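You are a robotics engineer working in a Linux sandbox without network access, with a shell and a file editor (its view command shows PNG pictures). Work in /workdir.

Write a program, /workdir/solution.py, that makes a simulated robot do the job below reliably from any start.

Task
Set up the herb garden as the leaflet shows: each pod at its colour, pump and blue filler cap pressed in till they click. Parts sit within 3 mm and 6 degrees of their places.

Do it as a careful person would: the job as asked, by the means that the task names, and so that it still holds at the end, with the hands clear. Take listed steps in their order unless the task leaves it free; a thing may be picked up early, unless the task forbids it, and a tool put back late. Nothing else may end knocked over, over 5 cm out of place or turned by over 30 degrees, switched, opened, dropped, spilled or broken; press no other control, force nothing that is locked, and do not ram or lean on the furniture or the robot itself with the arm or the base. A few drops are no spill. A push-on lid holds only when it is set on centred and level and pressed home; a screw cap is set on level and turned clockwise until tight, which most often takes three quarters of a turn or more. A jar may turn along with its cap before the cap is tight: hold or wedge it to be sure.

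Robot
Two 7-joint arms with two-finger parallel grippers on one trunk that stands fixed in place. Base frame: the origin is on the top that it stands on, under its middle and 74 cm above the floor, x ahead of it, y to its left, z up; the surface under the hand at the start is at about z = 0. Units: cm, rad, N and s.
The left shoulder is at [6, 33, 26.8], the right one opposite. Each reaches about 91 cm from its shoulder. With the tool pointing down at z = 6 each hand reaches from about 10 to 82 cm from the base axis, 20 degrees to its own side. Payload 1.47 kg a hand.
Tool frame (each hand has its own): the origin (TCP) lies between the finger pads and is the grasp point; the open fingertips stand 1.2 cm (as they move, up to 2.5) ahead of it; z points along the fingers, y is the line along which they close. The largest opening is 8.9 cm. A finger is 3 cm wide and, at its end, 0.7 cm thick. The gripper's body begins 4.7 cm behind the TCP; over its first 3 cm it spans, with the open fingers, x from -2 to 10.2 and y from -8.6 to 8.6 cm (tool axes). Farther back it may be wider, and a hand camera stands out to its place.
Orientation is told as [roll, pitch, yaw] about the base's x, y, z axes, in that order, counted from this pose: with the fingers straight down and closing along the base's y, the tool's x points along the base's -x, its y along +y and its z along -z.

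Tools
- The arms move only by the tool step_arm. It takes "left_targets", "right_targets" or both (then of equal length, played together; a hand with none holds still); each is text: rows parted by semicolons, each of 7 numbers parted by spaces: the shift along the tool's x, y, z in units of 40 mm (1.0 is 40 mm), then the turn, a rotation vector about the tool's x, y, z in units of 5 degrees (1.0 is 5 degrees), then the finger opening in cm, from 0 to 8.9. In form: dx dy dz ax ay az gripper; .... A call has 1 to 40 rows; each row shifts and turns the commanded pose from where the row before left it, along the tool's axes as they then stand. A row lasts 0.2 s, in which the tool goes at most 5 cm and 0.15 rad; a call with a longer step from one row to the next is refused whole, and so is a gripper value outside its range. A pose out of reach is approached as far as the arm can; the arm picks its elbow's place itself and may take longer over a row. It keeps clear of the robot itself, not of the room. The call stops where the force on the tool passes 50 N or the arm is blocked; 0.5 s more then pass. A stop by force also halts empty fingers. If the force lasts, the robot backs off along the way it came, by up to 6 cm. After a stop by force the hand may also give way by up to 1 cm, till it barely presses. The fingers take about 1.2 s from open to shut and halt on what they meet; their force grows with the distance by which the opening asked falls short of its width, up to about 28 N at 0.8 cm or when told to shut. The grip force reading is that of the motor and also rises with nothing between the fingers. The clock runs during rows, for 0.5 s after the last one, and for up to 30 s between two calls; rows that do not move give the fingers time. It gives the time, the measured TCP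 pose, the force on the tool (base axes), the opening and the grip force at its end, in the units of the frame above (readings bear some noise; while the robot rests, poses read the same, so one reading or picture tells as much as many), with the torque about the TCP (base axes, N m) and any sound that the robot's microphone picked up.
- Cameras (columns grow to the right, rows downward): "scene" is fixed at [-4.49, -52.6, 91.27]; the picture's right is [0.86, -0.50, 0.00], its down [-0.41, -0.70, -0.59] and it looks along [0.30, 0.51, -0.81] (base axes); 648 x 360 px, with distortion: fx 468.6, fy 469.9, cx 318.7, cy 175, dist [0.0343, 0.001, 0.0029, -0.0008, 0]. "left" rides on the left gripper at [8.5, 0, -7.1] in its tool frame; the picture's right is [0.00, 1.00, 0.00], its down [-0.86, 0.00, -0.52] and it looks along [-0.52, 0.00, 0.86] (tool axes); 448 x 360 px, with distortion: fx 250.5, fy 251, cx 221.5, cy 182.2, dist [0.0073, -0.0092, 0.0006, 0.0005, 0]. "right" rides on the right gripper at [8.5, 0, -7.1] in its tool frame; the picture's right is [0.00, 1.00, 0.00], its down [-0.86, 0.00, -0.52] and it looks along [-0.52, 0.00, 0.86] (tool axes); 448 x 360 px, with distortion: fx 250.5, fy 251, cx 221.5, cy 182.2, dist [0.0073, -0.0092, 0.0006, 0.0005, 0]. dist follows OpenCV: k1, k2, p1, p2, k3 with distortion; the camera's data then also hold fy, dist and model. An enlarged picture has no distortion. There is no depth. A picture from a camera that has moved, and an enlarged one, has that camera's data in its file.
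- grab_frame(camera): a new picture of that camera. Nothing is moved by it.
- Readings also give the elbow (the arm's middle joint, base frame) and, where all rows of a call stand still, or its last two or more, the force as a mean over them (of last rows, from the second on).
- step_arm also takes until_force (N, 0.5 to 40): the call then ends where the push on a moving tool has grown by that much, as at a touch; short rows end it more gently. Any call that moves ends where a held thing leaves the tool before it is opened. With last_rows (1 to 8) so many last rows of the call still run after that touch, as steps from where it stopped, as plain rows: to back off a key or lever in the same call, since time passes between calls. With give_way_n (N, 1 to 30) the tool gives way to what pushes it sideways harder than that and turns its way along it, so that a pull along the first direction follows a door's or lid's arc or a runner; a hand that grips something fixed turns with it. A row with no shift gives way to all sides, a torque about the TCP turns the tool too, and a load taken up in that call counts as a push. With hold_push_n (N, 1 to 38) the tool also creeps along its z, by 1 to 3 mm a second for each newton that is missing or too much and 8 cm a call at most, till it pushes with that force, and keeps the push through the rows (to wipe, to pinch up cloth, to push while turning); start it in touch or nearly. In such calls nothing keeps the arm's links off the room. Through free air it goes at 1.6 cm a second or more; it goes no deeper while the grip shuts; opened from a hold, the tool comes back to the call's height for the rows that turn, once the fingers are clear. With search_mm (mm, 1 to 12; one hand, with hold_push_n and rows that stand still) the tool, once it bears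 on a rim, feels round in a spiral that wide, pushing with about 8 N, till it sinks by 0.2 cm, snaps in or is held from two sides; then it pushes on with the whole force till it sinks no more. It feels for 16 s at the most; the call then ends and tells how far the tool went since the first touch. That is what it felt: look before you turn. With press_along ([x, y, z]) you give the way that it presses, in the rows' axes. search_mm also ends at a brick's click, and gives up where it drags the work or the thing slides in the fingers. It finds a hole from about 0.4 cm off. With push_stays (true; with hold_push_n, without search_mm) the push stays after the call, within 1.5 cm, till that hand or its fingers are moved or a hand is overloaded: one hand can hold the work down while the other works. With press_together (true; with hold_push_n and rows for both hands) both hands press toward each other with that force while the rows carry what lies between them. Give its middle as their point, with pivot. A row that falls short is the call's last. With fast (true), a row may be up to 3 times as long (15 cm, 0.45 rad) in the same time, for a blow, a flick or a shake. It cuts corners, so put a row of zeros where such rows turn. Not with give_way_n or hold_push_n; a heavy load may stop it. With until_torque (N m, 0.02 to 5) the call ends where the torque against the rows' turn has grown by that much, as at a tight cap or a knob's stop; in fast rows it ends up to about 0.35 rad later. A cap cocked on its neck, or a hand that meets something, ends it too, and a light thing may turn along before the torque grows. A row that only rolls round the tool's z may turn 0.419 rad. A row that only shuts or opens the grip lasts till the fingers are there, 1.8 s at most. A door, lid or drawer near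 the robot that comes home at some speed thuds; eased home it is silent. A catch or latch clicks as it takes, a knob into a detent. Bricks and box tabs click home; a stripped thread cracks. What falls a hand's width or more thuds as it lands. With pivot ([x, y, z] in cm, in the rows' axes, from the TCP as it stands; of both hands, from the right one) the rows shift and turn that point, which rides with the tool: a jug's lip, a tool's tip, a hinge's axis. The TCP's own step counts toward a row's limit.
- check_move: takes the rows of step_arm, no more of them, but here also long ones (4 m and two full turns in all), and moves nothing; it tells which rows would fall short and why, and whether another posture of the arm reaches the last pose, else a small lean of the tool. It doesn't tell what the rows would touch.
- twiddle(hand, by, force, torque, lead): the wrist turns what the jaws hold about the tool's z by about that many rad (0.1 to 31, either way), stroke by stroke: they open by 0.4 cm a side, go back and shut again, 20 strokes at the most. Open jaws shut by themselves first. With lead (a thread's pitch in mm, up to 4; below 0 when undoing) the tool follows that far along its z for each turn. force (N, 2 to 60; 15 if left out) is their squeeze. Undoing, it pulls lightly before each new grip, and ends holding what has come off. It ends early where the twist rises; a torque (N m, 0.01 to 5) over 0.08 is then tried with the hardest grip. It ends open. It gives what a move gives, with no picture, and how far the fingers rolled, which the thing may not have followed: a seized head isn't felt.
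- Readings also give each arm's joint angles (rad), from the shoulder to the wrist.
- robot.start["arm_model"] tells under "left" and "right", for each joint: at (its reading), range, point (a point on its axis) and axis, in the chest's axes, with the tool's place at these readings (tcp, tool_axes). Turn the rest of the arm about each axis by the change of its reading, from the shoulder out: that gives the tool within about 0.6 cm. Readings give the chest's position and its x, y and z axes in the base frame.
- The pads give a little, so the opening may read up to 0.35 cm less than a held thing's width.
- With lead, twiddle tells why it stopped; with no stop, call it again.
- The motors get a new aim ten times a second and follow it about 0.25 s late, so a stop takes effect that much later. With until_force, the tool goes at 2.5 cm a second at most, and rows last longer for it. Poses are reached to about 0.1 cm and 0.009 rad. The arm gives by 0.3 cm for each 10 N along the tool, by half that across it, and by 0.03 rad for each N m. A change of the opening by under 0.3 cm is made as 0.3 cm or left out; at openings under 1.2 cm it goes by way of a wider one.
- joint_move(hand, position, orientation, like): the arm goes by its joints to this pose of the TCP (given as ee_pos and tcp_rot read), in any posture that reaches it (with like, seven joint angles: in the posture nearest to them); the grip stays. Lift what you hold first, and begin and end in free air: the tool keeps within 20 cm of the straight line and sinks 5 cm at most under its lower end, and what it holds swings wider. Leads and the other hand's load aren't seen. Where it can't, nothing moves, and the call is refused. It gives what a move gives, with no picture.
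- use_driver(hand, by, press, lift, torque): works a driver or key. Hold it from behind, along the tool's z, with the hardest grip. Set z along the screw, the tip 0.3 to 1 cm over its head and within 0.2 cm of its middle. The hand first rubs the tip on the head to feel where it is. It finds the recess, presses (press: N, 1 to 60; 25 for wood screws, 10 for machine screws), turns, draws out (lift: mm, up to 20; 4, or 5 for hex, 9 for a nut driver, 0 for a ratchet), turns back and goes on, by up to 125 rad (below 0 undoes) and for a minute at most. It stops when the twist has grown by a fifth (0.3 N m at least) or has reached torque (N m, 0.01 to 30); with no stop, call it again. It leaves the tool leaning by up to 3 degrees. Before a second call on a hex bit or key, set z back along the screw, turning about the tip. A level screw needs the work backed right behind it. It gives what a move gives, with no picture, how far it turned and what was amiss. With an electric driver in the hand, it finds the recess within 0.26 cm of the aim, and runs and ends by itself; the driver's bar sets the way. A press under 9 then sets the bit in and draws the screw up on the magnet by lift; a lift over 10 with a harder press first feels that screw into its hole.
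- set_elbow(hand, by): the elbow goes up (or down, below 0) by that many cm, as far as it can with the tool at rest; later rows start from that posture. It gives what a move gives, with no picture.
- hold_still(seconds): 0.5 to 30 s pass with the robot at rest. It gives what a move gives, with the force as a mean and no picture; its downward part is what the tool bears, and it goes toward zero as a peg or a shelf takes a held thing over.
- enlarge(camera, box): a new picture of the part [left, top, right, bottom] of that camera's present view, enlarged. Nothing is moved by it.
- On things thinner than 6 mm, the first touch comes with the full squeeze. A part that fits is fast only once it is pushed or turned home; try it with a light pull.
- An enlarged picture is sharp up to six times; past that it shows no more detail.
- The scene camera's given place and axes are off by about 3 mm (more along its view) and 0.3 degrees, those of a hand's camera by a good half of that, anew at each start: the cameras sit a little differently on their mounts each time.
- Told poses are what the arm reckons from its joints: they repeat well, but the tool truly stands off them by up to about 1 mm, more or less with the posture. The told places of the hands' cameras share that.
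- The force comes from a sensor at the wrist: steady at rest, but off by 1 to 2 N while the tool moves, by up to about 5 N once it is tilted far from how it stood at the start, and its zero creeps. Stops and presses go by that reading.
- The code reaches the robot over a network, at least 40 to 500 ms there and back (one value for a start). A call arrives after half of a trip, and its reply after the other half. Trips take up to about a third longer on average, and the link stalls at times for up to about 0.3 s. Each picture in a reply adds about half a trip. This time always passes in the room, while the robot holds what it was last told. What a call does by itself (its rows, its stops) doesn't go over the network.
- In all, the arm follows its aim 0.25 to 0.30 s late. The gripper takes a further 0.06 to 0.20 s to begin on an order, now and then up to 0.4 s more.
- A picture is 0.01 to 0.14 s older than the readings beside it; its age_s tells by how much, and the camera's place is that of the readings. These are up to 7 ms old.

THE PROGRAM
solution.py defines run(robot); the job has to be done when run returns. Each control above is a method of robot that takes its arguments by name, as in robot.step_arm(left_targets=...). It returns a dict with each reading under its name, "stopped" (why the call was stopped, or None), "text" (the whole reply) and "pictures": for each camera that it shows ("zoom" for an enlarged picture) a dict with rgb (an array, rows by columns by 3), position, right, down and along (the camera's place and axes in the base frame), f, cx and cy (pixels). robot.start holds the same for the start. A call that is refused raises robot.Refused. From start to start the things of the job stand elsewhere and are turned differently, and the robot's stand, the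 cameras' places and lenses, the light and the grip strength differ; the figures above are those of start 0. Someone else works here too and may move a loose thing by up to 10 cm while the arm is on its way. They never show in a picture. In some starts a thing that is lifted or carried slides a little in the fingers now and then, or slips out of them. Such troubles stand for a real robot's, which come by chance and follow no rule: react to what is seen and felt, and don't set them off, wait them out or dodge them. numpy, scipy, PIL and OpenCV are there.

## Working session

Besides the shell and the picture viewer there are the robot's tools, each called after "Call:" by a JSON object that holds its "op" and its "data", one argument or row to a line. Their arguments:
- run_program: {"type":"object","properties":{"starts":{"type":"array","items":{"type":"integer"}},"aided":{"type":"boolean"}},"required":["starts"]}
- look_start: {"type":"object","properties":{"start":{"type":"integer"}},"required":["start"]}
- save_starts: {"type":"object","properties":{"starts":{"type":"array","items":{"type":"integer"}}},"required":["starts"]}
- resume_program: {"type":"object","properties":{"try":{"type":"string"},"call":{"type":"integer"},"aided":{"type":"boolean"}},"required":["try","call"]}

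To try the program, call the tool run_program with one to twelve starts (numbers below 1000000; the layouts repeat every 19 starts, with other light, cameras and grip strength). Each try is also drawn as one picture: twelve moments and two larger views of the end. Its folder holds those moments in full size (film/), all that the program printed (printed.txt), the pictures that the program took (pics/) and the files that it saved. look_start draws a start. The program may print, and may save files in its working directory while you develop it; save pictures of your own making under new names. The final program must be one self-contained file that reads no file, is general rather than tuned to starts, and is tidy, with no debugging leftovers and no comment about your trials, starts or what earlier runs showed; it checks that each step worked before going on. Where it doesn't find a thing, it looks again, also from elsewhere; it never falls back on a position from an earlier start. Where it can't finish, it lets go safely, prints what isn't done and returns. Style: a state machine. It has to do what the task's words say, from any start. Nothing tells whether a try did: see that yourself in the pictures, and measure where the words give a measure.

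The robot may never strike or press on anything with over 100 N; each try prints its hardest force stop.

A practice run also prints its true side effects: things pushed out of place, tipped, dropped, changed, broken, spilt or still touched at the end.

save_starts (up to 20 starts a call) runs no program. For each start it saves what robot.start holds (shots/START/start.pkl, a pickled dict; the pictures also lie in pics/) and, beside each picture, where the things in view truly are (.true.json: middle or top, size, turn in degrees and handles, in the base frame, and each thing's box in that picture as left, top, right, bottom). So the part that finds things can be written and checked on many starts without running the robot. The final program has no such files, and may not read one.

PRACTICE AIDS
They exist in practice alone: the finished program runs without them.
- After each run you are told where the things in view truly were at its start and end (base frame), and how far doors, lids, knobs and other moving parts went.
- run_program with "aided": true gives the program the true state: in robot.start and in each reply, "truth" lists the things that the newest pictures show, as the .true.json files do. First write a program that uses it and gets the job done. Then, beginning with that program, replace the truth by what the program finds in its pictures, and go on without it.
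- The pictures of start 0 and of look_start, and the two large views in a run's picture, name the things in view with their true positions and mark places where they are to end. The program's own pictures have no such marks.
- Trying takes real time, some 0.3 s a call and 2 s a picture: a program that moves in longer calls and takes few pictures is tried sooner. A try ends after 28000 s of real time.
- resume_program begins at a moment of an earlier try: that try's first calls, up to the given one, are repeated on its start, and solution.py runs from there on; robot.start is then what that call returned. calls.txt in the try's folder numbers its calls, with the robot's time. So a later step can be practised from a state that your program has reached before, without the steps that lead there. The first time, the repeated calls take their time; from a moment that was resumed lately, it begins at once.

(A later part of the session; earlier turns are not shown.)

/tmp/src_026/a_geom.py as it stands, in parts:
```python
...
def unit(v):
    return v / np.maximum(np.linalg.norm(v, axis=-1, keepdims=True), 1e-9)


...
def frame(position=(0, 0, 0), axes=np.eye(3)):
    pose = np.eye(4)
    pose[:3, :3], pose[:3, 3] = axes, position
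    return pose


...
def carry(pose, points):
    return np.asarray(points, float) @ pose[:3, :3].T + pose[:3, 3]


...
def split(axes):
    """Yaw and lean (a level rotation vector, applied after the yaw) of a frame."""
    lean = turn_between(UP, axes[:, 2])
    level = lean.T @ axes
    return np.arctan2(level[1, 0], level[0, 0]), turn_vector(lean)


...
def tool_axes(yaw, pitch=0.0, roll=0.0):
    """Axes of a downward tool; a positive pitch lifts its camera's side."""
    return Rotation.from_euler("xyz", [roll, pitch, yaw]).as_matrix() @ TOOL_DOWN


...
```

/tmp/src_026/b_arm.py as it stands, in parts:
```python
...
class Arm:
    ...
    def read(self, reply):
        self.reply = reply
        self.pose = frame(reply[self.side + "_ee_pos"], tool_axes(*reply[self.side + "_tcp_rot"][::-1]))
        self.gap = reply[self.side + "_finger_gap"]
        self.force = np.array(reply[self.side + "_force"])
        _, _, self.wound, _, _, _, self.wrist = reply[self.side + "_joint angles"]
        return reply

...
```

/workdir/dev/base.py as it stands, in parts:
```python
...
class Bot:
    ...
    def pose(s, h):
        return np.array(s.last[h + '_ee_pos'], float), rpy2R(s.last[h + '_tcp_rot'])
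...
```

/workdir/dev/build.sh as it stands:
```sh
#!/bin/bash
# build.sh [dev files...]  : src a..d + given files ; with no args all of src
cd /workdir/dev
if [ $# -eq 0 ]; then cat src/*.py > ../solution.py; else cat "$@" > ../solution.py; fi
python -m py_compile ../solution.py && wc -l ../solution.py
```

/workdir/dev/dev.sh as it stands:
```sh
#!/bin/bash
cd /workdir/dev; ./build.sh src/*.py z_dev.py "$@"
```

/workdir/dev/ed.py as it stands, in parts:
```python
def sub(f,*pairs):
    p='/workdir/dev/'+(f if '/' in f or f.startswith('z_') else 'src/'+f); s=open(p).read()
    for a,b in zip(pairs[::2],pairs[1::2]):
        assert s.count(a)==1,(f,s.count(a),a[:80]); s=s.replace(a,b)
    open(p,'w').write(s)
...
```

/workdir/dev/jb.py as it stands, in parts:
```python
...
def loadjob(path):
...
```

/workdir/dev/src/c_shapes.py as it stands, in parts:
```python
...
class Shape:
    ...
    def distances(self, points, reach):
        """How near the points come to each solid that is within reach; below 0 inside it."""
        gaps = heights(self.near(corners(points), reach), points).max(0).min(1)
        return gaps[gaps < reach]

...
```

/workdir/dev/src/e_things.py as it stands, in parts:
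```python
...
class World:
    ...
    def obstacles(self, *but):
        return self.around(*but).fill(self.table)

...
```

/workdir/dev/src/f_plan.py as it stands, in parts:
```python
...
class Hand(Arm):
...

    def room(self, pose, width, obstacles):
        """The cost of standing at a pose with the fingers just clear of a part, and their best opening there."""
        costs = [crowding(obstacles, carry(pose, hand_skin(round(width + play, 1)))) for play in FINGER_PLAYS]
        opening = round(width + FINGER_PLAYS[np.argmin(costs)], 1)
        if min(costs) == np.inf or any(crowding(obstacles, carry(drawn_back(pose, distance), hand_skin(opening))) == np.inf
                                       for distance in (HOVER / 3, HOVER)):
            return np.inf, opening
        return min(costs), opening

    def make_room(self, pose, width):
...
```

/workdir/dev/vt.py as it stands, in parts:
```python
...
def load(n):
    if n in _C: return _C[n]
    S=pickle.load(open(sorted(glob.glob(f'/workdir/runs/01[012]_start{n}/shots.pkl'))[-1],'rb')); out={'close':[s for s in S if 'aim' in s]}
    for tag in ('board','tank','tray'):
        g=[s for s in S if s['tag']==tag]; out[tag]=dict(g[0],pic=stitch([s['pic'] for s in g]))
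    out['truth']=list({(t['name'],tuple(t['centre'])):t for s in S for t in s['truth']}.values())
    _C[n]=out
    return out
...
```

```bash
cd /workdir/dev; cat z_dev.py; cat brief.sh tr.sh
```

```text
# ---------------------------------------------------------------- DEV ONLY
import pickle, time, traceback
np.set_printoptions(precision=2, suppress=True, linewidth=200)
_LOG = open('log.txt', 'w'); _JOINTS = open('joints.txt', 'w'); _N = [0, 0]; _T0 = time.time(); _JOB = []
def log(*a):
    print(*a, file=_LOG, flush=True)
def desc(T):
    if T is None: return 'None'
    return '%s y%.1f t%.1f' % (T[:3, 3].round(2), np.degrees(split(T[:3, :3])[0]), np.degrees(tilt_of(T)))
def _truth(thing):
    tr = _N[2] if len(_N) > 2 else None
    if not tr or thing.pose is None: return ''
    key = thing.name.split()[0]
    c = [t for t in tr if key in t['name'] and (key != 'pod')]
    if not c: return ''
    off = {'tank': [0, 1.2, 3.6], 'hood': [0, -4.3, 1.45]}.get(key)
    mid = carry(thing.pose, off) if off else thing.centre()
    t = min(c, key=lambda t: np.linalg.norm(mid - t['centre']))
    return ' TRUE d%s yaw %s tilt %s' % ((mid - t['centre']).round(2), t['yaw'], t['tilt'])
class _Robot:
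    def __init__(self, robot): self.r = robot; self.start = robot.start; self.Refused = robot.Refused
    def __getattr__(self, name):
        f = getattr(self.r, name)
        def call(**kw):
            _N[0] += 1
            try: r = f(**kw)
            except self.Refused as e:
                log('   #%d %s REFUSED %s' % (_N[0], name, str(e)[:200])); raise
            if r.get('truth') and name == 'enlarge': _N[2:] = [r['truth']]
            if name == 'check_move' and 'fall short' in r['text']: log('   #%d check: %s' % (_N[0], r['text'][:130].replace('\n', ' ')))
            if name in ('step_arm', 'joint_move', 'set_elbow'):
                sd = kw.get('hand') or ('left' if 'left_targets' in kw else 'right')
                print(_N[0], name, sd, np.array(r[sd + '_joint angles']), np.array(r[sd + '_ee_pos']).round(0), np.array(r[sd + '_tcp_rot']).round(1), np.array(r[sd + '_elbow']).round(0), file=_JOINTS, flush=True)
                if name != 'step_arm': log('   #%d %s' % (_N[0], name), np.array(r[sd + '_joint angles']), r['stopped'])
            if name == 'step_arm':
                side = 'left' if 'left_targets' in kw else 'right'; o = {k: v for k, v in kw.items() if 'targets' not in k and k != 'press_along'}
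                extra = {k: v for k, v in r.items() if not k.startswith(('left_', 'right_', 'left joints', 'right joints', 'chest', 'head')) and k not in ('text', 'pictures', 'truth', 'clock', 'stopped', 'stops so far')}
                self.after = 3 if 'hold_push_n' in o else self.__dict__.get('after', 0) - 1
                if r['stopped'] or self.after > 0 or extra:
                    log('   #%d t%.0f %s %s F%s gap %s %s | %s %s' % (_N[0], r['clock'], o, np.array(r[side + '_ee_pos']), np.array(r[side + '_force']), r[side + '_finger_gap'], 'STOP' if r['stopped'] else '', str(r['stopped'] or '').split('): ')[-1][:60].replace('the force on the tool changed by as much as was asked; the c', 'touch'), str({k: v for k, v in extra.items() if not k.startswith('stopped')})[:200] if extra else ''))
            return r
        return call
def _wrap(cls, name, after):
    f = getattr(cls, name)
    def g(self, *a, **k):
        r = f(self, *a, **k); after(self, r, *a, **k); return r
    setattr(cls, name, g)
def _state(name):
    f = getattr(Job, name)
    def g(self):
        n0, t0 = _N[0], time.process_time(); _F0 = self.hand.force
        if name == 'choose': _dump(self)
        if name != 'choose': log('%s [%s] %s call %d  real %.0f' % (name.upper(), self.step.name, self.hand.side, n0, time.time() - _T0))
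        try: r = f(self)
        except Trouble as e:
            log('  !! TROUBLE', type(e).__name__, e); raise
        except Exception:
            log(traceback.format_exc()); raise
        if time.process_time() - t0 > 6: log('  cpu %.0f' % (time.process_time() - t0))
        p = self.step.part
        if name == 'survey':
            for t in self.world.things: log('    ', t.name, desc(t.pose))
        if name in ('inspect', 'approach'): log('  part', desc(p.pose), _truth(p))
        if name == 'approach':
            T = p.pose @ self.grip.pose
            log('  grip to_seat', self.to_seat, 'pitch %.0f lean %.0f twist %.2f open %.1f' % (np.degrees(np.arccos(-np.clip(self.grip.pose[2, 2], -1, 1))), np.degrees(np.arccos(-np.clip(T[2, 2], -1, 1))), self.hand.twist(T), self.hand.opening), carry(inverse(self.grip.pose), self.grip.point), 'w %.1f cost %.1f' % (self.grip.width, self.grip.cost))
        if name == 'press': log('  nominal z %.2f' % (carry(self.step.goal(), UP * self.step.top)[2] + finger_tip(1.3)))
        if name == 'pick': log('  gap', self.hand.gap, 'F before', _F0, 'after', self.hand.force)
        if name in ('aim', 'align'): log('  tank', desc(self.world.tank.pose), _truth(self.world.tank), '| part', _truth(p))
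        return r
    setattr(Job, name, g)
for _s in State:
    if _s is not State.END: _state(_s.name.lower())
def _saved(self, view, *a, **k):
    _N[1] += 1; view.n = _N[1]
    cv2.imwrite('v%03d.jpg' % _N[1], view.rgb[..., ::-1], [cv2.IMWRITE_JPEG_QUALITY, 97])
    w = _JOB[0].world
    pickle.dump(dict(camera=view.camera, focal=view.focal, centre=view.centre, tool=self.arm.pose, gap=self.arm.gap, side=self.arm.side, call=_N[0], truth=_N[2] if len(_N) > 2 else None,
                     world=[(t.pose, t.placed) for t in w.things], names=[t.name for t in w.things], part=w.things.index(_JOB[0].step.part)), open('v%03d.pkl' % _N[1], 'wb'))
_wrap(Eye, 'close_view', _saved); _wrap(Eye, 'wide_view', _saved)
_wrap(Eye, 'take_bearings', lambda s, r, v: log('  mount', (s.mount - s.told_mount)[:3, 3], np.degrees(turn_vector(s.mount[:3, :3] @ s.told_mount[:3, :3].T))))
_wrap(World, 'search', lambda s, r, t, views, *a, **k: log('  search v%d %s %.2f' % (views[-1].n, t.name, r[0])))
def _change(a, b): return '%s %s' % (b[:3, 3] - a[:3, 3], np.degrees(turn_vector(b[:3, :3] @ a[:3, :3].T)).round(1))
_adjust = World.adjust_garden
def adjust_garden(self, view, an):
    a = an.pose; _adjust(self, view, an)
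    log('  adjust v%d %s rate %.2f' % (view.n, an.name, rate(an.shape, an.pose, [view])[0]), _change(a, an.pose), _truth(self.tank))
World.adjust_garden = adjust_garden
_confirm, _follow, _measure, _letgo, _seats = World.confirm, World.follow_garden, Hand.measure_grip, Hand.let_go, Step.seats
def confirm(self, thing, views):
    a = thing.pose; r = _confirm(self, thing, views)
    log('  confirm v%d %s %s merit %.2f' % (views[-1].n, thing.name, r, thing.merit(thing.pose, views[-1:])), _change(a, thing.pose), _truth(thing)); return r
def follow_garden(self, view, anchor):
    a = anchor.pose; r = _follow(self, view, anchor)
    log('  follow v%d %s %s merit %.2f' % (view.n, anchor.name, r, anchor.merit(anchor.pose, [view])), _change(a, anchor.pose)); return r
def measure_grip(self, view):
    a = inverse(self.grip.pose); r = _measure(self, view)
    log('  in hand v%d %s merit %.2f' % (view.n, r, self.load.merit(self.load.pose, [view])), _change(a, inverse(self.grip.pose))); return r
def let_go(self):
    log('  let go: errors', np.array(_JOB[0].step.errors(self.pose @ inverse(self.grip.pose))), 'F', self.force); return _letgo(self)
def seats(self, pose):
    e = np.array(self.errors(pose))
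    if e[0] < 2: log('  seats?', e)
    return _seats(self, pose)
_wrap(World, 'find_seated', lambda s, r, t, seat, v: log('  seated v%d merit' % v.n, None if r is None else round(t.merit(r, [v]), 2), _truth(t)))
World.confirm, World.follow_garden, Hand.measure_grip, Hand.let_go, Step.seats = confirm, follow_garden, measure_grip, let_go, seats
_TA = ('pose', 'picked_at', 'lost_at', 'failures', 'placed', 'upset'); _SA = ('failures', 'jammed', 'done', 'pressed')
def _dump(job):
    st = {k: v for k, v in job.robot.start.items() if k not in ('pictures', 'truth')}
    st['pictures'] = {c: {k: (v.shape if k == 'rgb' else v) for k, v in p.items()} for c, p in job.robot.start['pictures'].items()}
    pickle.dump(dict(start=st, things=[{a: getattr(t, a) for a in _TA} for t in job.world.things], steps=[{a: getattr(s, a) for a in _SA} for s in job.steps],
                     hands={s: (h.eye.mount, h.eye.gains, h.opening) for s, h in job.hands.items()}, side=job.hand.side, step=job.steps.index(job.step),
                     overviews=[(getattr(v, 'folder', None), v.n) for v in job.world.overviews], n=_N[:2]), open('job_%d.pkl' % _N[0], 'wb'))
def _resume(robot):
    import os
    path = open('/workdir/dev/resume.txt').read().strip(); d = pickle.load(open(path, 'rb')); r = _Robot(robot); r.start = d['start']
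    for p in r.start['pictures'].values(): p['rgb'] = np.zeros(p['rgb'], np.uint8)
    job = Job(r); _JOB.append(job); _N[:2] = d['n']; reply = r.hold_still(seconds=0.5)
    for t, a in zip(job.world.things + job.steps, d['things'] + d['steps']): t.__dict__.update(a)
    for s, h in job.hands.items(): h.eye.mount, h.eye.gains, h.opening = d['hands'][s]; h.read(reply)
    job.hand, job.step = job.hands[d['side']], job.steps[d['step']]
    for folder, n in d['overviews']:
        folder = folder or os.path.dirname(path); m = pickle.load(open('%s/v%03d.pkl' % (folder, n), 'rb'))
        v = View(cv2.imread('%s/v%03d.jpg' % (folder, n))[..., ::-1].copy(), m['camera'], m['focal'], m['centre'], Shape().fill(fingers_shape(round(m['gap'], 1)), m['tool']))
        v.n, v.folder = n, folder; job.world.overviews.append(v)
    survey = job.survey
    def first():
        del job.survey; return State.CHOOSE
    job.survey = first
    return job
def run(robot):
    if robot.start.get('clock', 1) > 0.5: job = _resume(robot)
    else: job = Job(_Robot(robot)); _JOB.append(job)
    job.run(); log('END real %.0f calls %d' % (time.time() - _T0, _N[0]))
#!/bin/bash
./tr.sh "$1" "$2" | grep -E "DROP|TROUBLE|grip to|^ part|^SURVEY|^SET_ASIDE|^INSERT|confirm|^ search" | sed 's/ \[[-0-9. ]*\] \[[-0-9. ]*\]//; s/TROUBLE Trouble//; s/grip to_seat//; s/ open [0-9.]* \[[-0-9. ]*\]//; s/ call / /' | tr '\n' '|' | sed 's/| */|/g' | fold -w 4000; echo
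#!/bin/bash
# tr.sh run "step regex" : log of the matching steps
awk -v pat="$2" '/^[A-Z_]+ \[/{on=($0 ~ pat)} on' /workdir/runs/$1/log.txt | grep -v "check: " | grep -v '^     ' | sed 's/ yaw [-0-9.]* tilt 0//g; s/  real [0-9]*//; s/\[[a-z ]* on the [a-z ]*\] //; s/'"'"'//g; s/the [a-z]* tool went since the first touch/went/; s/  */ /g' | cut -c1-170
```

View /workdir/runs/035_start133/film/04_181s.png

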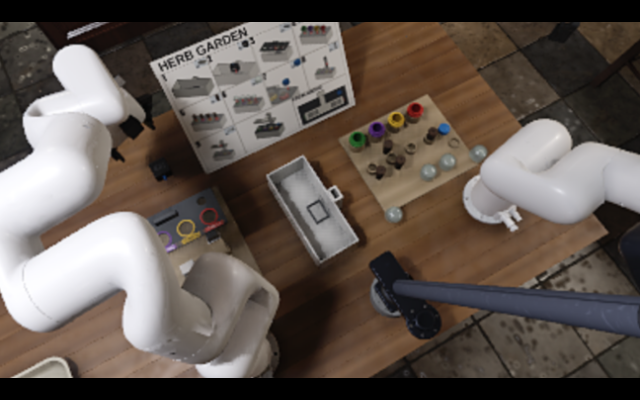

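```bash
cd /workdir; python - <<'E'
import pickle,numpy as np
d=pickle.load(open('runs/035_start133/job_94.pkl','rb'))
m=d['start']['arm_model']['left']
for k,v in m.items(): print(k, np.array(v).round(2).tolist())
E
grep -n "^5[0-2] " runs/018_start2/joints.txt; sed -n 1,30p runs/035_start133/log.txt | cut -c1-120
```

```text
at [1.27, -0.41, -0.75, 2.15, -0.29, 1.31, -2.5]
range [[-3.05, 3.05], [-2.02, 2.06], [-3.05, 3.05], [-0.05, 3.16], [-3.05, 3.05], [-1.66, 3.11], [-3.05, 3.05]]
point [[6.0, 33.0, 0.0], [6.0, 33.0, 0.0], [2.56, 44.11, 26.89], [7.02, 41.81, 28.42], [36.44, 22.71, 26.68], [36.44, 22.71, 26.68], [42.56, 18.18, 16.99]]
axis [[0.0, 0.0, -1.0], [0.96, 0.3, 0.0], [0.12, -0.38, -0.92], [0.51, 0.81, -0.27], [-0.78, 0.57, 0.26], [0.6, 0.8, 0.0], [-0.0, 0.0, 1.0]]
SURVEY [pump on the tank] right call 0  real 0
  mount [ 0.1  -0.1  -0.14] [ 0.08 -0.01  0.02]
  mount [-0.08  0.06 -0.07] [-0.01 -0.04 -0.04]
  search v3 tank 0.53
  search v3 leaflet 1.37
  search v3 deck 0.70
  search v3 hood 0.52
  search v3 lamp board 1.00
  search v3 green pod 0.39
  search v3 purple pod 0.41
  search v3 yellow pod 0.40
  search v3 red pod 0.42
  search v3 pod board 1.15
  search v3 cap 0.27
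  search v3 pump 0.45
  search v3 post 0.69
  search v3 cone 0.48
  search v3 cone 0.43
  search v3 cone 0.38
  search v3 cone 0.36
  search v3 dome 0.53
  search v3 dome 0.44
  search v3 dome 0.31
  search v3 dome 0.30
  search v4 cap 0.00
  search v4 dome 0.04
   #32 joint_move [-0.61 -0.62 -0.13  2.29 -0.07  1.46 -1.41] None
  search v5 cap 0.00
  search v5 dome 0.18
  search v6 cap 0.53Traceback (most recent call last):
  File "<stdin>", line 4, in <module>
numpy._core._exceptions._UFuncOutputCastingError: Cannot cast ufunc 'multiply' output from dtype('float64') to dtype('bool') with casting rule 'same_kind'
grep: runs/018_start2/joints.txt: No such file or directory
```

```bash
cd /workdir; cat > /tmp/w1.py <<'E'
import pickle,numpy as np,glob,re,os
from scipy.spatial.transform import Rotation as R
np.set_printoptions(precision=1,suppress=True,linewidth=200)
def fk(m,q):
    at,P,A=np.array(m['at']),np.array(m['point'],float),np.array(m['axis'],float)
    T=np.eye(4); pts=[];axs=[]
    for k in range(7):
        pts.append(T[:3,:3]@P[k]+T[:3,3]); axs.append(T[:3,:3]@A[k])
        r=R.from_rotvec(A[k]/np.linalg.norm(A[k])*(q[k]-at[k])).as_matrix(); M=np.eye(4); M[:3,:3]=r; M[:3,3]=P[k]-r@P[k]; T=T@M
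    tcp=T[:3,:3]@np.array(m['tcp'])+T[:3,3]
    return np.array(pts+[tcp])+[0,0,26.8],np.array(axs)
if __name__=='__main__':
    d=pickle.load(open('runs/035_start133/job_94.pkl','rb'))
    m=d['start']['arm_model']['left']; print(m['tcp'],m['tool_axes'],{k:v for k,v in m.items() if k not in ('at','range','point','axis','tcp','tool_axes')})
    for q in ([0.55,0.3,-0.46,2.92,-0.04,-0.88,0.18],[0.46,0.59,-0.39,2.7,-0.09,-0.93,0.28]):
        print(*fk(m,q),sep='\n')
    for t in d['things']:
        print(None if t['pose'] is None else t['pose'][:3,3])
E
python /tmp/w1.py; grep -n "class World" -A30 dev/src/e_things.py | head -60
```

```text
[42.59, 18.17, 2.01] [[-1.0, 0.0005, -0.0018], [0.0005, 1.0, -0.0005], [0.0018, -0.0005, -1.0]] {'slides': [False, False, False, False, False, False, False]}
[[ 6.  33.  26.8]
 [ 6.  33.  26.8]
 [13.4 28.5 54.8]
 [18.4 28.1 53.4]
 [25.  32.  19.1]
 [25.  32.  19.1]
 [37.1 30.3 18.1]
 [48.2 30.   8.1]]
[[ 0.   0.  -1. ]
 [ 0.5  0.9  0. ]
 [-0.3  0.2 -1. ]
 [ 0.1  1.   0.1]
 [ 0.  -0.1  1. ]
 [ 0.1  1.   0.1]
 [-0.7  0.   0.7]]
[[ 6.  33.  26.8]
 [ 6.  33.  26.8]
 [20.6 25.8 51.1]
 [25.1 25.8 48.4]
 [29.9 32.6 14.3]
 [29.9 32.6 14.3]
 [41.9 30.1 13. ]
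 [52.8 29.8  2.8]]
[[ 0.   0.  -1. ]
 [ 0.4  0.9  0. ]
 [-0.5  0.2 -0.8]
 [ 0.1  1.   0.2]
 [ 0.1 -0.2  1. ]
 [ 0.2  1.   0.2]
 [-0.7  0.   0.7]]
[25.1  5.4 -0. ]
[46.2  0.3  0. ]
[39.5 34.4  1.8]
[28.6 35.1  1.3]
[31.5 34.9 -0. ]
[ 34.6 -14.    0.8]
[ 34.3 -19.4   0.8]
[ 33.5 -24.7   0.8]
[ 33.1 -30.5   0.7]
[ 26.5 -24.   -0. ]
[ 25.9 -34.3   1.3]
[56.8 29.9  1.4]
[28.6 27.   0.9]
[ 26.1 -30.4   0.2]
[ 24.7 -13.8   0.7]
[ 29.2 -19.4   0.8]
[ 24.3 -19.3   0.5]
[ 15.7 -38.   -0.7]
[ 14.9 -11.1   0.4]
[ 18.5 -24.1   0.1]
[ 18.3 -30.2   0.4]
148:class World:
149-    """Everything on the table, as far as it has been seen."""
150-
151-    def __init__(self, bases):
152-        self.stand = stand_shape(bases)
153-        self.table = Shape(50).box((-50, 150), span(150), (-10, 0))
154-        self.leaflet = Thing("leaflet", leaflet_shape(), {"white": 0})
155-        self.tank = Thing("tank", tank_shape(), {"white": 14})
156-        self.pod_board = Thing("pod board", pod_board_shape(), {"board": 0})
157-        self.lamp_board = Thing("lamp board", lamp_board_shape(), {"board": 0})
158-        leaning = np.vstack([circle(20, 0, 8), circle(42, 0, 4)])[:, :2]
159-        self.deck = Thing("deck", deck_shape(), {"grey": 12}, [], leaning, 1, 1.0, ((0, HANDLE_Y, 1.7), 0.8, (1.2,)))
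160-        self.hood = Thing("hood", hood_shape(), {"white": 9}, [], leaning, 1, 1.2, ((0, 0, 2.3), 0.45, (2.2,)))
161-        self.post = Thing("post", post_shape(), {"grey": 4}, [], [(90, 0), (0, 90), (55, 0), (0, 55), (20, 0), (0, 20)], 2, 0.6,
162-                          ((0, 0, 9.8), 1.2, (1.8, 2.8)))
163-        self.pump = Thing("pump", pump_shape(), {"grey": 4.5, "blue": 1.2}, [(90, 0), (76, 0), (104, 0), (90, 14), (90, -14)],
164-                          [(0, 90)], 2, 0.6, ((0, 0, 2.6), 0.6, (2.8, 4.0)))
165-        self.cap = Thing("cap", cap_shape(), {"blue": 2.8}, [(45, 0), (90, 0)], [(180, 0)], 0, 0.5, ((0, 0, 1.35), 0.45, (2.8,)))
166-        self.pods = [Thing(colour + " pod", pod_shape(colour), {colour: 4}, [], [(72, 0), (180, 0)], 0, 0.7,
167-                           ((0, 0, 3.3), 0.3, (4.0,))) for colour in HOLES]
168-        self.cones = [Thing("cone", cone_shape(), {"peat": 2.6}, [], [(85, 0), (180, 0)], 0, 0.7, ((0, 0, 3.8), 0.5, (2.3,)))
169-                      for _ in HOLES]
170-        self.domes = [Thing("dome", dome_shape(), {"glass": 4}, [(17, 0)], [(90, 0), (180, 0)], 0, 0.6, ((0, 0, 1.3), 0.6, (3.95,)))
171-                      for _ in HOLES]
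172-        self.things = [self.tank, self.leaflet, self.deck, self.hood, self.lamp_board, *self.pods, self.pod_board,
173-                       self.cap, self.pump, self.post, *self.cones, *self.domes]
174-        self.tank.placed = True
175-        self.overviews = []
176-
177-    def around(self, *but):
178-        """All known solids but those of the given things."""
```

```bash
cd /workdir; cat > /tmp/w2.py <<'E'
import sys; sys.path[:0]=['/tmp','/workdir']
from w1 import *
src=''.join(open(f).read() for f in sorted(glob.glob('/workdir/dev/src/*.py'))); S={}; exec(src,S)
for run in sorted(glob.glob('runs/0[23]*')):
    if not os.path.exists(run+'/joints.txt') or '025_' in run: continue
    js=sorted(glob.glob(run+'/job_*.pkl'))
    if not js: continue
    am=pickle.load(open(js[0],'rb'))['start']['arm_model']; last=-9
    for line in open(run+'/joints.txt'):
        n,name,side=line.split()[:3]; q=np.array(re.findall(r'\[(.*?)\]',line)[0].split(),float)
        P,A=fk(am[side],q)
        if P[5,2]<20 and int(n)>last+6:
            last=int(n); axis=-A[6]; back=P[7]-24*axis; inward=(P[0]-back)*[1,1,0]; v=inward-axis*(inward@axis); j=back+7.6*v/np.linalg.norm(v)
            print(run[5:],n,side,'true',P[5],'err',j-P[5],'lean %.0f'%np.degrees(np.arccos(-axis[2])),q[4:6])
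E
OMP_NUM_THREADS=1 python /tmp/w2.py | head -70; grep -n "def distances" -A22 dev/src/c_shapes.py
```

```text
020_start46 29 left true [31.8 75.  18.6] err [ 1.3 -2.5  2.8] lean 65 [-0.7  2. ]
020_start46 38 left true [35.1 33.4 19. ] err [-1.9 -3.7  2.4] lean 41 [-1.   0.4]
020_start48 37 left true [-8.8 44.6 18.6] err [2.3 0.5 2.7] lean 60 [-1.   1.1]
020_start50 393 right true [ 20.4 -73.7  19.9] err [ -1.2  41.8 -25. ] lean 118 [-0.6  1.7]
021_start49 52 left true [15.7 59.8 17.9] err [-0.3 -0.4 -1. ] lean 63 [-0.2  1. ]
022_start49 52 left true [15.8 59.4 17.9] err [-0.3 -0.4 -1. ] lean 63 [-0.3  1. ]
022_start49 418 right true [ 29.6 -71.8  16.8] err [ -1.9  41.8 -24.9] lean 118 [-0.6  1.6]
023_start48 35 left true [-8.8 44.6 18.6] err [2.3 0.5 2.7] lean 60 [-1.   1.1]
024_start50 422 right true [ 20.1 -74.   19.5] err [ -0.3  42.  -24.7] lean 118 [-0.6  1.7]
024_start50 429 right true [ 20.2 -67.7  19.1] err [ -0.6  41.7 -25.3] lean 118 [-0.6  1.6]
024_start56 39 left true [40.1 55.5 18.1] err [ 0.3 -2.3  2.6] lean 60 [-0.8  0.9]
026_start102 54 left true [18.6 30.8 16.6] err [-0.1 -0.7 -0.1] lean 63 [-0.7  0. ]
026_start103 30 left true [31.4 74.9 18.2] err [ 1.3 -2.4  2.6] lean 65 [-0.7  1.9]
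027_start106 57 left true [17.1 59.3 19.2] err [-1.8 -0.  -2.5] lean 64 [0.1 1. ]
027_start106 116 left true [18.1 31.9 17.8] err [-2.3 -2.6  2.4] lean 45 [-1.3  0.5]
027_start107 391 right true [ 20. -74.  19.] err [ -0.5  42.2 -24.3] lean 118 [-0.7  1.8]
027_start107 398 right true [ 20.  -68.2  18.7] err [ -0.5  42.  -24.8] lean 118 [-0.7  1.6]
029_start113 42 left true [ 5.7 53.5 16.6] err [ 2.6 -1.9  3.6] lean 59 [-1.3  0.8]
030_start118 34 left true [10.2 62.4 18.1] err [ 2.4 -2.5  3.1] lean 51 [-1.   1.4]
030_start118 41 left true [17.3 14.5 19.6] err [ 0.5  0.3 -1.5] lean 46 [-0.  -0.2]
032_start122 30 left true [32.3 74.6 18.5] err [ 1.3 -2.6  2.8] lean 65 [-0.7  2. ]
033_start123 83 left true [33.3 57.4 18.6] err [-1.2  0.3 -3. ] lean 60 [0.3 0.5]
033_start124 36 left true [-8.7 44.8 18.7] err [2.4 0.4 2.8] lean 60 [-1.   1.1]
033_start126 393 right true [ 20.3 -74.1  19.4] err [ -0.8  42.1 -24.4] lean 118 [-0.7  1.8]
034_start130 32 left true [ 8.2 63.  17.6] err [ 2.3 -1.9  2.8] lean 54 [-0.9  1.2]
035_start132 39 left true [23.1 63.9 17.8] err [ 1.4 -2.2  2.9] lean 60 [-0.9  0.8]
035_start133 102 left true [24.8 32.3 18.6] err [ 0.4 -0.6 -0.5] lean 49 [-0.  -0.9]
035_start133 109 left true [30.  32.4 17.3] err [ 0.3 -1.1 -0.6] lean 47 [-0.1 -0.8]
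036_start135 71 left true [ 8.8 58.5 18.4] err [ 1.8 -1.1  2.2] lean 60 [-0.8  0.6]
120:    def distances(self, points, reach):
121-        """How near the points come to each solid that is within reach; below 0 inside it."""
122-        gaps = heights(self.near(corners(points), reach), points).max(0).min(1)
123-        return gaps[gaps < reach]
124-
125-    def hides(self, points, eye, margin):
126-        """Which points the solids, grown by the margin, hide from the eye."""
127-        if self.clear or not len(self.planes) or not len(points):
128-            return np.zeros(len(points), bool)
129-        if len(points) > 2000:
130-            return np.concatenate([self.hides(half, eye, margin) for half in np.array_split(points, 2)])
131-        planes = self.near(np.vstack([corners(points), eye]), margin) if len(self.planes) > 8 else self.planes
132-        start = heights(planes, points) - margin
133-        slope = heights(planes, eye[None]) - margin - start
134-        crossing = -start / np.where(slope == 0, 1e-9, slope)
135-        enters = np.where(slope < 0, crossing, 0).max(0, initial=0)
136-        leaves = np.where(slope >= 0, crossing, 1).min(0, initial=1)
137-        return (enters < leaves).any(0)
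138-
139-
140-BOARD_TOP = 0.8
141-TANK_TOP = 7.2
142-SEAT = (0.0, 1.8, 0.7)
```

```bash
cd /workdir/dev; python - <<'E'
exec(open('ed.py').read())
sub('f_plan.py','''    def room(self, pose, width, obstacles):
''','''    def wrist_crowding(self, pose, obstacles):
        """A cost for the wrist's joint, which stands off the tool's axis toward the arm's base and hangs low when the tool leans."""
        back, axis = carry(pose, [0, 0, -24]), pose[:3, 2]
        inward = (self.base - back) * [1, 1, 0]
        joint = back + 7.6 * unit(inward - axis * (inward @ axis))
        return 2 * (9 - obstacles.distances(joint[None], 9).min(initial=9))

    def room(self, pose, width, obstacles):
''','''        return min(costs), opening
''','''        return min(costs) + self.wrist_crowding(pose, obstacles), opening
''')
E
cat ed.py; cat /tmp/f1.py | head -50; grep -n "def unit" -A3 src/a_geom.py; grep -n "def near" -A8 src/c_shapes.py; grep -n "^def heights" -A5 src/c_shapes.py
```

```text
def sub(f,*pairs):
    p='/workdir/dev/'+(f if '/' in f or f.startswith('z_') else 'src/'+f); s=open(p).read()
    for a,b in zip(pairs[::2],pairs[1::2]):
        assert s.count(a)==1,(f,s.count(a),a[:80]); s=s.replace(a,b)
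    open(p,'w').write(s)
def between(f,a,b,new):
    p='/workdir/dev/src/'+f; s=open(p).read(); i=s.index(a); j=s.index(b,i) if b else len(s)
    open(p,'w').write(s[:i]+new+s[j:])
exec(open('/workdir/dev/jb.py').read())
tot=bad=0
for s in eval(sys.argv[1]):
    run='0[23]?_start%d'%s; seen={}; 
    for f in jobs(run):
        d=pickle.load(open(f,'rb')); k=sum(x['done'] for x in d['steps']); seen.setdefault(k,f)
    J0=loadjob(seen[0]); W=J0.world; ar=W.around(W.tank); shifts=[]
    for way in circle(1,0,12):
        ok=[r for r in (10,8,6,4) if not len(ar.distances(carry(W.tank.pose,W.tank.shape.skin)+r*way,0.3))]
        if ok: shifts.append(way*ok[0])
    res={}
    for k,f in seen.items():
        J=loadjob(f); st=J.step
        if st is None: continue
        W=J.world; part=st.part; part.pose=upright(part.pose[:3,3])
        for i,sh in enumerate(shifts):
            W.move_garden(W.tank,shifted(J0.world.tank.pose,sh))
            G=[g for g in grips_on(part) if -g.pose[2,2]>np.cos(.35 if st.clicks else .8)]
            if not part.turns: G=[g for g in G if abs(g.pose[0,1])<1e-6 and g.pose[1,1]>0]
            G.sort(key=lambda g:g.cost)
            if not any(next(h.good_targets(part,g,st.targets()),None) for g in G[:25] for h in J.hands.values()): res.setdefault(i,[]).append(st.name.replace(' on the ','>').replace(' pod',''))
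    tot+=len(shifts); bad+=len(res)
    print(s%19,len(shifts),[(shifts[i][:2].round().tolist(),v) for i,v in res.items()],flush=True)
print(tot,bad)
19:def unit(v):
20-    return v / np.maximum(np.linalg.norm(v, axis=-1, keepdims=True), 1e-9)
21-
22-
116:    def near(self, points, reach):
117-        """The solids that may come within reach of what the points enclose."""
118-        return self.planes[heights(self.planes, points).min(2).max(0) < reach]
119-
120-    def distances(self, points, reach):
121-        """How near the points come to each solid that is within reach; below 0 inside it."""
122-        gaps = heights(self.near(corners(points), reach), points).max(0).min(1)
123-        return gaps[gaps < reach]
124-
30:def heights(planes, points):
31-    """How far the points are outside the solids' faces: an array of faces by solids by points."""
32-    faces = planes.transpose(1, 0, 2).reshape(-1, 4).astype(np.float32)
33-    return (faces[:, :3] @ points.T.astype(np.float32) + faces[:, 3:]).reshape(MOST_PLANES, len(planes), len(points))
34-
35-
```

```bash
cd /workdir/dev; cat > /tmp/w3.py <<'E'
exec(open('/workdir/dev/jb.py').read())
J=loadjob('/workdir/runs/035_start133/job_94.pkl'); h=J.hands['left']; O=J.world.obstacles()
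import time
for pos,rot in (((53,30,3),(0,0.8,3.1)),((53,30,3),(0,0,3.1)),((53,30,3),(0,0.5,3.1)),((53,45,3),(0,0.8,3.1)),((25,5,12),(0,0,1))):
    T=frame(pos,tool_axes(*rot[::-1])); t=time.time(); print(h.wrist_crowding(T,O),time.time()-t)
E
OMP_NUM_THREADS=1 python /tmp/w3.py; ./dev.sh
```

```text
12.034439 0.0004982948303222656
0.0 0.0005125999450683594
6.7680435 0.0003082752227783203
0.0 0.0001800060272216797
0.0 0.000141143798828125
2035 ../solution.py
```

Call:
{"op": "run_program", "data": {
  "starts": [152,139,140,141]
}}

```text
start 152: the program ran to its end; ended at 783 s after 482 calls; force stops 0; side effects: none; picture: runs/037_start152/film.png
truly, at the start (base frame, cm): herb garden tank middle [25.1, 4.2, 3.6], turned 179.0 degrees; garden deck middle [39.5, 34.4, 2.8], turned -93.0 degrees; green basil pod middle [34.6, -13.9, 3.1], turned -93.0 degrees; seeded peat cone middle [24.6, -13.7, 3.1], turned 148.0 degrees; sprouting dome middle [14.6, -10.9, 2.0], turned -147.0 degrees; purple thyme pod middle [34.3, -19.5, 3.1], turned -93.0 degrees; seeded peat cone middle [24.3, -19.2, 3.1], turned -101.0 degrees; sprouting dome middle [16.5, -37.9, 2.0], turned 97.0 degrees; yellow chives pod middle [34.0, -25.1, 3.1], turned -93.0 degrees; seeded peat cone middle [29.2, -19.2, 3.1], turned 42.0 degrees; sprouting dome middle [19.0, -24.2, 2.3], turned -93.0 degrees; red chilli pod middle [33.7, -30.7, 3.1], turned -93.0 degrees; seeded peat cone middle [26.2, -30.2, 3.1], turned -93.0 degrees; sprouting dome middle [18.7, -29.8, 2.3], turned -93.0 degrees; lamp post middle [28.6, 27.0, 8.0], turned -93.0 degrees; grow lamp hood middle [24.4, 35.3, 3.0], turned -93.0 degrees
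truly, at the end (base frame, cm): herb garden tank middle [25.0, 4.1, 3.6], turned 179.0 degrees; garden deck middle [25.1, 5.3, 8.2], turned 179.0 degrees; green basil pod middle [33.9, 6.6, 7.0], turned -96.0 degrees; seeded peat cone middle [16.5, 7.1, 7.6], turned 150.0 degrees; sprouting dome middle [28.1, 6.8, 10.0], turned -145.0 degrees; purple thyme pod middle [28.1, 6.8, 7.0], turned -109.0 degrees; seeded peat cone middle [33.8, 6.7, 7.6], turned -101.0 degrees; sprouting dome middle [22.3, 7.0, 10.0], turned 127.0 degrees; yellow chives pod middle [22.3, 7.0, 7.0], turned -62.0 degrees; seeded peat cone middle [22.3, 6.9, 7.6], turned 70.0 degrees; sprouting dome middle [33.8, 6.7, 10.0], turned -107.0 degrees; red chilli pod middle [16.5, 7.1, 7.0], turned -123.0 degrees; sprouting dome middle [16.5, 7.1, 10.0], turned -99.0 degrees; lamp post middle [25.0, -0.7, 12.0], turned 179.0 degrees; grow lamp hood middle [25.1, 3.9, 18.0], turned 179.0 degrees; garden pump middle [25.0, 3.6, 3.3], turned 179.0 degrees
The herb garden is set up.

start 139: the program ran to its end; ended at 850 s after 510 calls; force stops 0; side effects: none; picture: runs/037_start139/film.png
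truly, at the start (base frame, cm): herb garden tank middle [39.7, -7.3, 3.6], turned -176.0 degrees; garden deck middle [43.5, 27.8, 2.8], turned -88.0 degrees; green basil pod middle [43.4, -21.3, 3.1], turned -87.0 degrees; seeded peat cone middle [38.5, -22.4, 3.1], turned -177.0 degrees; sprouting dome middle [22.9, -21.3, 1.9], turned 158.0 degrees; purple thyme pod middle [43.7, -26.9, 3.1], turned -87.0 degrees; seeded peat cone middle [38.6, -27.1, 3.1], turned 56.0 degrees; sprouting dome middle [28.7, -27.6, 2.3], turned -87.0 degrees; yellow chives pod middle [44.0, -32.4, 3.1], turned -87.0 degrees; seeded peat cone middle [36.5, -32.8, 3.1], turned -87.0 degrees; sprouting dome middle [32.8, -19.9, 2.3], turned -103.0 degrees; red chilli pod middle [44.3, -38.0, 3.1], turned -87.0 degrees; seeded peat cone middle [36.8, -38.4, 3.1], turned -87.0 degrees; sprouting dome middle [44.3, -45.1, 2.3], turned -156.0 degrees; lamp post middle [33.3, 19.4, 8.0], turned -88.0 degrees; grow lamp hood middle [28.4, 27.3, 3.0], turned -88.0 degrees
truly, at the end (base frame, cm): herb garden tank middle [39.7, -7.3, 3.6], turned -176.0 degrees; garden deck middle [39.5, -6.1, 8.2], turned -176.0 degrees; green basil pod middle [48.2, -3.9, 7.0], turned -83.0 degrees; seeded peat cone middle [42.4, -4.2, 7.6], turned 178.0 degrees; sprouting dome middle [42.3, -4.2, 10.0], turned 158.0 degrees; purple thyme pod middle [42.3, -4.3, 7.0], turned -97.0 degrees; seeded peat cone middle [30.8, -5.0, 7.6], turned 62.0 degrees; sprouting dome middle [30.9, -5.1, 10.0], turned -97.0 degrees; yellow chives pod middle [36.6, -4.7, 7.0], turned -78.0 degrees; seeded peat cone middle [36.5, -4.6, 7.6], turned -86.0 degrees; sprouting dome middle [36.7, -4.7, 10.0], turned -110.0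 degrees; red chilli pod middle [30.8, -5.0, 7.0], turned -71.0 degrees; seeded peat cone middle [48.3, -3.9, 7.6], turned -84.0 degrees; sprouting dome middle [48.1, -4.0, 10.0], turned -149.0 degrees; lamp post middle [40.0, -12.1, 12.0], turned 4.0 degrees; grow lamp hood middle [39.7, -7.5, 18.0], turned -176.0 degrees
The herb garden is set up.

start 140: the program ran to its end; ended at 925 s after 552 calls; force stops 0; side effects: none; picture: runs/037_start140/film.png
truly, at the start (base frame, cm): herb garden tank middle [37.8, -5.2, 3.6], turned 82.0 degrees; garden deck middle [46.7, 24.2, 2.8], turned -95.0 degrees; green basil pod middle [40.2, -24.4, 3.1], turned -95.0 degrees; seeded peat cone middle [34.5, -25.8, 3.1], turned -144.0 degrees; sprouting dome middle [24.8, -18.6, 1.9], turned 161.0 degrees; purple thyme pod middle [39.7, -30.0, 3.1], turned -95.0 degrees; seeded peat cone middle [32.3, -29.4, 3.1], turned -95.0 degrees; sprouting dome middle [24.8, -28.8, 2.3], turned -95.0 degrees; yellow chives pod middle [39.3, -35.6, 3.1], turned -95.0 degrees; seeded peat cone middle [31.8, -35.0, 3.1], turned -95.0 degrees; sprouting dome middle [25.7, -37.6, 2.3], turned -162.0 degrees; red chilli pod middle [38.8, -41.2, 3.1], turned -95.0 degrees; seeded peat cone middle [31.3, -40.6, 3.1], turned -95.0 degrees; sprouting dome middle [35.4, -46.4, 2.3], turned 89.0 degrees; lamp post middle [35.6, 17.2, 8.0], turned -95.0 degrees; grow lamp hood middle [31.7, 25.5, 3.0], turned -95.0 degrees
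truly, at the end (base frame, cm): herb garden tank middle [37.8, -5.2, 3.6], turned 82.0 degrees; garden deck middle [39.0, -5.4, 8.2], turned 82.0 degrees; green basil pod middle [39.5, -14.2, 7.0], turned -88.0 degrees; seeded peat cone middle [41.0, -2.7, 7.6], turned -126.0 degrees; sprouting dome middle [39.5, -14.2, 10.0], turned 166.0 degrees; purple thyme pod middle [40.2, -8.5, 7.0], turned -88.0 degrees; seeded peat cone middle [41.8, 3.1, 7.6], turned -90.0 degrees; sprouting dome middle [40.2, -8.5, 10.0], turned -55.0 degrees; yellow chives pod middle [41.0, -2.7, 7.0], turned -117.0 degrees; seeded peat cone middle [40.2, -8.5, 7.6], turned -87.0 degrees; sprouting dome middle [41.0, -2.7, 10.0], turned -127.0 degrees; red chilli pod middle [41.8, 3.1, 7.0], turned -100.0 degrees; seeded peat cone middle [39.4, -14.2, 7.6], turned -103.0 degrees; sprouting dome middle [41.9, 3.0, 10.0], turned 90.0 degrees; lamp post middle [33.1, -4.5, 12.0], turned -98.0 degrees; grow lamp hood middle [37.6, -5.2, 18.0], turned 82.0 degrees
pump on the tank: the fingers missed the pump
The herb garden is set up.

start 141: the program ran to its end; ended at 923 s after 507 calls; force stops 0; side effects: none; picture: runs/037_start141/film.png
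truly, at the start (base frame, cm): herb garden tank middle [26.7, 0.6, 3.6], turned -151.0 degrees; garden deck middle [39.6, 30.5, 2.8], turned -87.0 degrees; green basil pod middle [40.3, -17.7, 3.1], turned -87.0 degrees; seeded peat cone middle [32.8, -18.2, 3.1], turned -87.0 degrees; sprouting dome middle [21.4, -16.8, 2.1], turned -103.0 degrees; purple thyme pod middle [40.6, -23.3, 3.1], turned -87.0 degrees; seeded peat cone middle [35.6, -22.3, 3.1], turned -28.0 degrees; sprouting dome middle [21.0, -26.4, 2.1], turned 7.0 degrees; yellow chives pod middle [41.0, -28.9, 3.1], turned -87.0 degrees; seeded peat cone middle [33.5, -29.3, 3.1], turned -87.0 degrees; sprouting dome middle [27.2, -32.5, 2.3], turned -148.0 degrees; red chilli pod middle [41.3, -34.5, 3.1], turned -87.0 degrees; seeded peat cone middle [33.8, -34.9, 3.1], turned -87.0 degrees; sprouting dome middle [22.1, -42.9, 1.9], turned -180.0 degrees; lamp post middle [29.6, 21.9, 8.0], turned -87.0 degrees; grow lamp hood middle [24.6, 29.7, 3.0], turned -87.0 degrees
truly, at the end (base frame, cm): herb garden tank middle [26.7, 0.6, 3.6], turned -152.0 degrees; garden deck middle [26.2, 1.7, 8.2], turned -152.0 degrees; green basil pod middle [33.1, 7.3, 7.0], turned -85.0 degrees; seeded peat cone middle [17.9, -1.1, 7.6], turned -87.0 degrees; sprouting dome middle [28.1, 4.5, 10.0], turned -38.0 degrees; purple thyme pod middle [28.0, 4.5, 7.0], turned -146.0 degrees; sprouting dome middle [33.1, 7.2, 10.0], turned 0.0 degrees; yellow chives pod middle [22.9, 1.7, 7.0], turned -27.0 degrees; seeded peat cone middle [23.0, 1.7, 7.6], turned -85.0 degrees; sprouting dome middle [17.9, -1.0, 10.0], turned -151.0 degrees; red chilli pod middle [17.9, -1.0, 7.0], turned -87.0 degrees;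 seeded peat cone middle [33.1, 7.3, 7.6], turned -98.0 degrees; sprouting dome middle [23.0, 1.7, 10.0], turned 160.0 degrees; lamp post middle [29.0, -3.6, 12.0], turned -152.0 degrees; grow lamp hood middle [26.8, 0.5, 18.0], turned -152.0 degrees; blue filler cap middle [19.9, -4.8, 8.1], turned -170.0 degrees
dome on the purple pod: it is not where it was
The herb garden is set up.
```

```bash
cd /workdir; ls runs | tail -5; grep -n "leant\|TROUBLE" runs/037*/log.txt | cut -c1-200; cd dev; ./tr.sh 037_start140 "pump on" | head -70
```

```text
036_start138
037_start139
037_start140
037_start141
037_start152
runs/037_start140/log.txt:67:  !! TROUBLE Trouble the fingers missed the pump
runs/037_start141/log.txt:302:  !! TROUBLE Trouble it is not where it was
SURVEY right call 0
 mount [ 0.09 0.15 -0.1 ] [-0.03 0. -0.06]
 mount [ 0. -0.02 -0.02] [-0.06 0. 0.06]
 search v3 tank 0.52
 search v3 leaflet 1.96
 search v3 deck 0.58
 search v3 hood 0.48
 search v3 lamp board 0.92
 search v3 green pod 0.42
 search v3 purple pod 0.45
 search v3 yellow pod 0.46
 search v3 red pod 0.55
 search v3 pod board 1.07
 search v3 cap 0.76
 search v3 pump 0.47
 search v3 post 0.60
 search v3 cone 0.79
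 search v3 cone 0.53
 search v3 cone 0.50
 search v3 cone 0.47
 search v3 dome 0.36
 search v3 dome 0.32
 search v3 dome 0.18
 search v3 dome 0.18
 search v4 dome 0.11
 search v4 dome 0.11
 search v5 dome 0.16
 search v5 dome 0.16
 search v6 dome 0.61
 search v6 dome 0.50
 cpu 45
INSPECT left call 46
 search v7 pump 0.73
 search v8 pump 0.72
 part [38.45 40.37 1.81] y-60.9 t86.4 
APPROACH left call 52
 confirm v9 pump True merit 0.61 [-0.01 0.01 -0.02] [-0. -0.3 0.1] 
 part [38.43 40.38 1.79] y-60.7 t86.7 
 grip to_seat False pitch 75 lean 17 twist -0.10 open 5.6 [0. 0. 1.85] w 4.0 cost 2.6
PICK left call 60
 !! TROUBLE Trouble the fingers missed the pump
RECOVER left call 65
INSPECT left call 66
 search v10 pump 0.52
 search v11 pump 0.73
 part [40.14 46.29 1.55] y-80.2 t92.9 
APPROACH left call 72
 confirm v12 pump True merit 0.66 [-0.03 0.03 -0.07] [-0. -0.5 -0. ] 
 part [40.12 46.31 1.48] y-80.2 t93.4 
 grip to_seat False pitch 75 lean 18 twist -0.28 open 5.6 [0. 0. 1.85] w 4.0 cost 2.6
PICK left call 80
 gap 4.0 F before [ 0.2 0.1 -0.8] after [ 0.5 0.3 -1.3]
SET_ASIDE left call 85
 in hand v13 True merit 0.46 [ 0.04 -0.01 0.03] [-0. -0. -0.]
 #89 t152 {until_force: 5.0} [20.13 0.47 3.18] F[ 0.5 -0.3 0.8] gap 4.0 STOP | touch {}
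 let go: errors [17.84 -1.87 2.22] F [ 0.5 -0.3 0.8]
INSPECT right call 93
 search v14 pump 0.76
 search v15 pump 0.90
 part [19.74 -2.46 1.45] y172.6 t90.2 
APPROACH right call 99
 confirm v16 pump True merit 0.50 [ 0. 0.01 -0.1 ] [ 0.7 -0.1 0.1] 
 part [19.74 -2.45 1.36] y172.7 t89.4 
 grip to_seat False pitch 60 lean 29 twist 0.20 open 5.6 [ 0. -0. 1.85] w 4.0 cost 1.6
PICK right call 102
 gap 4.0 F before [0.1 0.4 0. ] after [ 0.3 0.5 -0.8]
SET_ASIDE right call 108
 in hand v17 True merit 0.60 [-0.02 0.01 0.06] [-0.7 -0.1 0. ]
 #112 t200 {until_force: 5.0} [20.73 -1.5 3.8 ] F[0.6 0.5 0.4] gap 4.0 STOP | touch {}
 let go: errors [17.83 -0.46 1.05] F [0.6 0.5 0.4]
```

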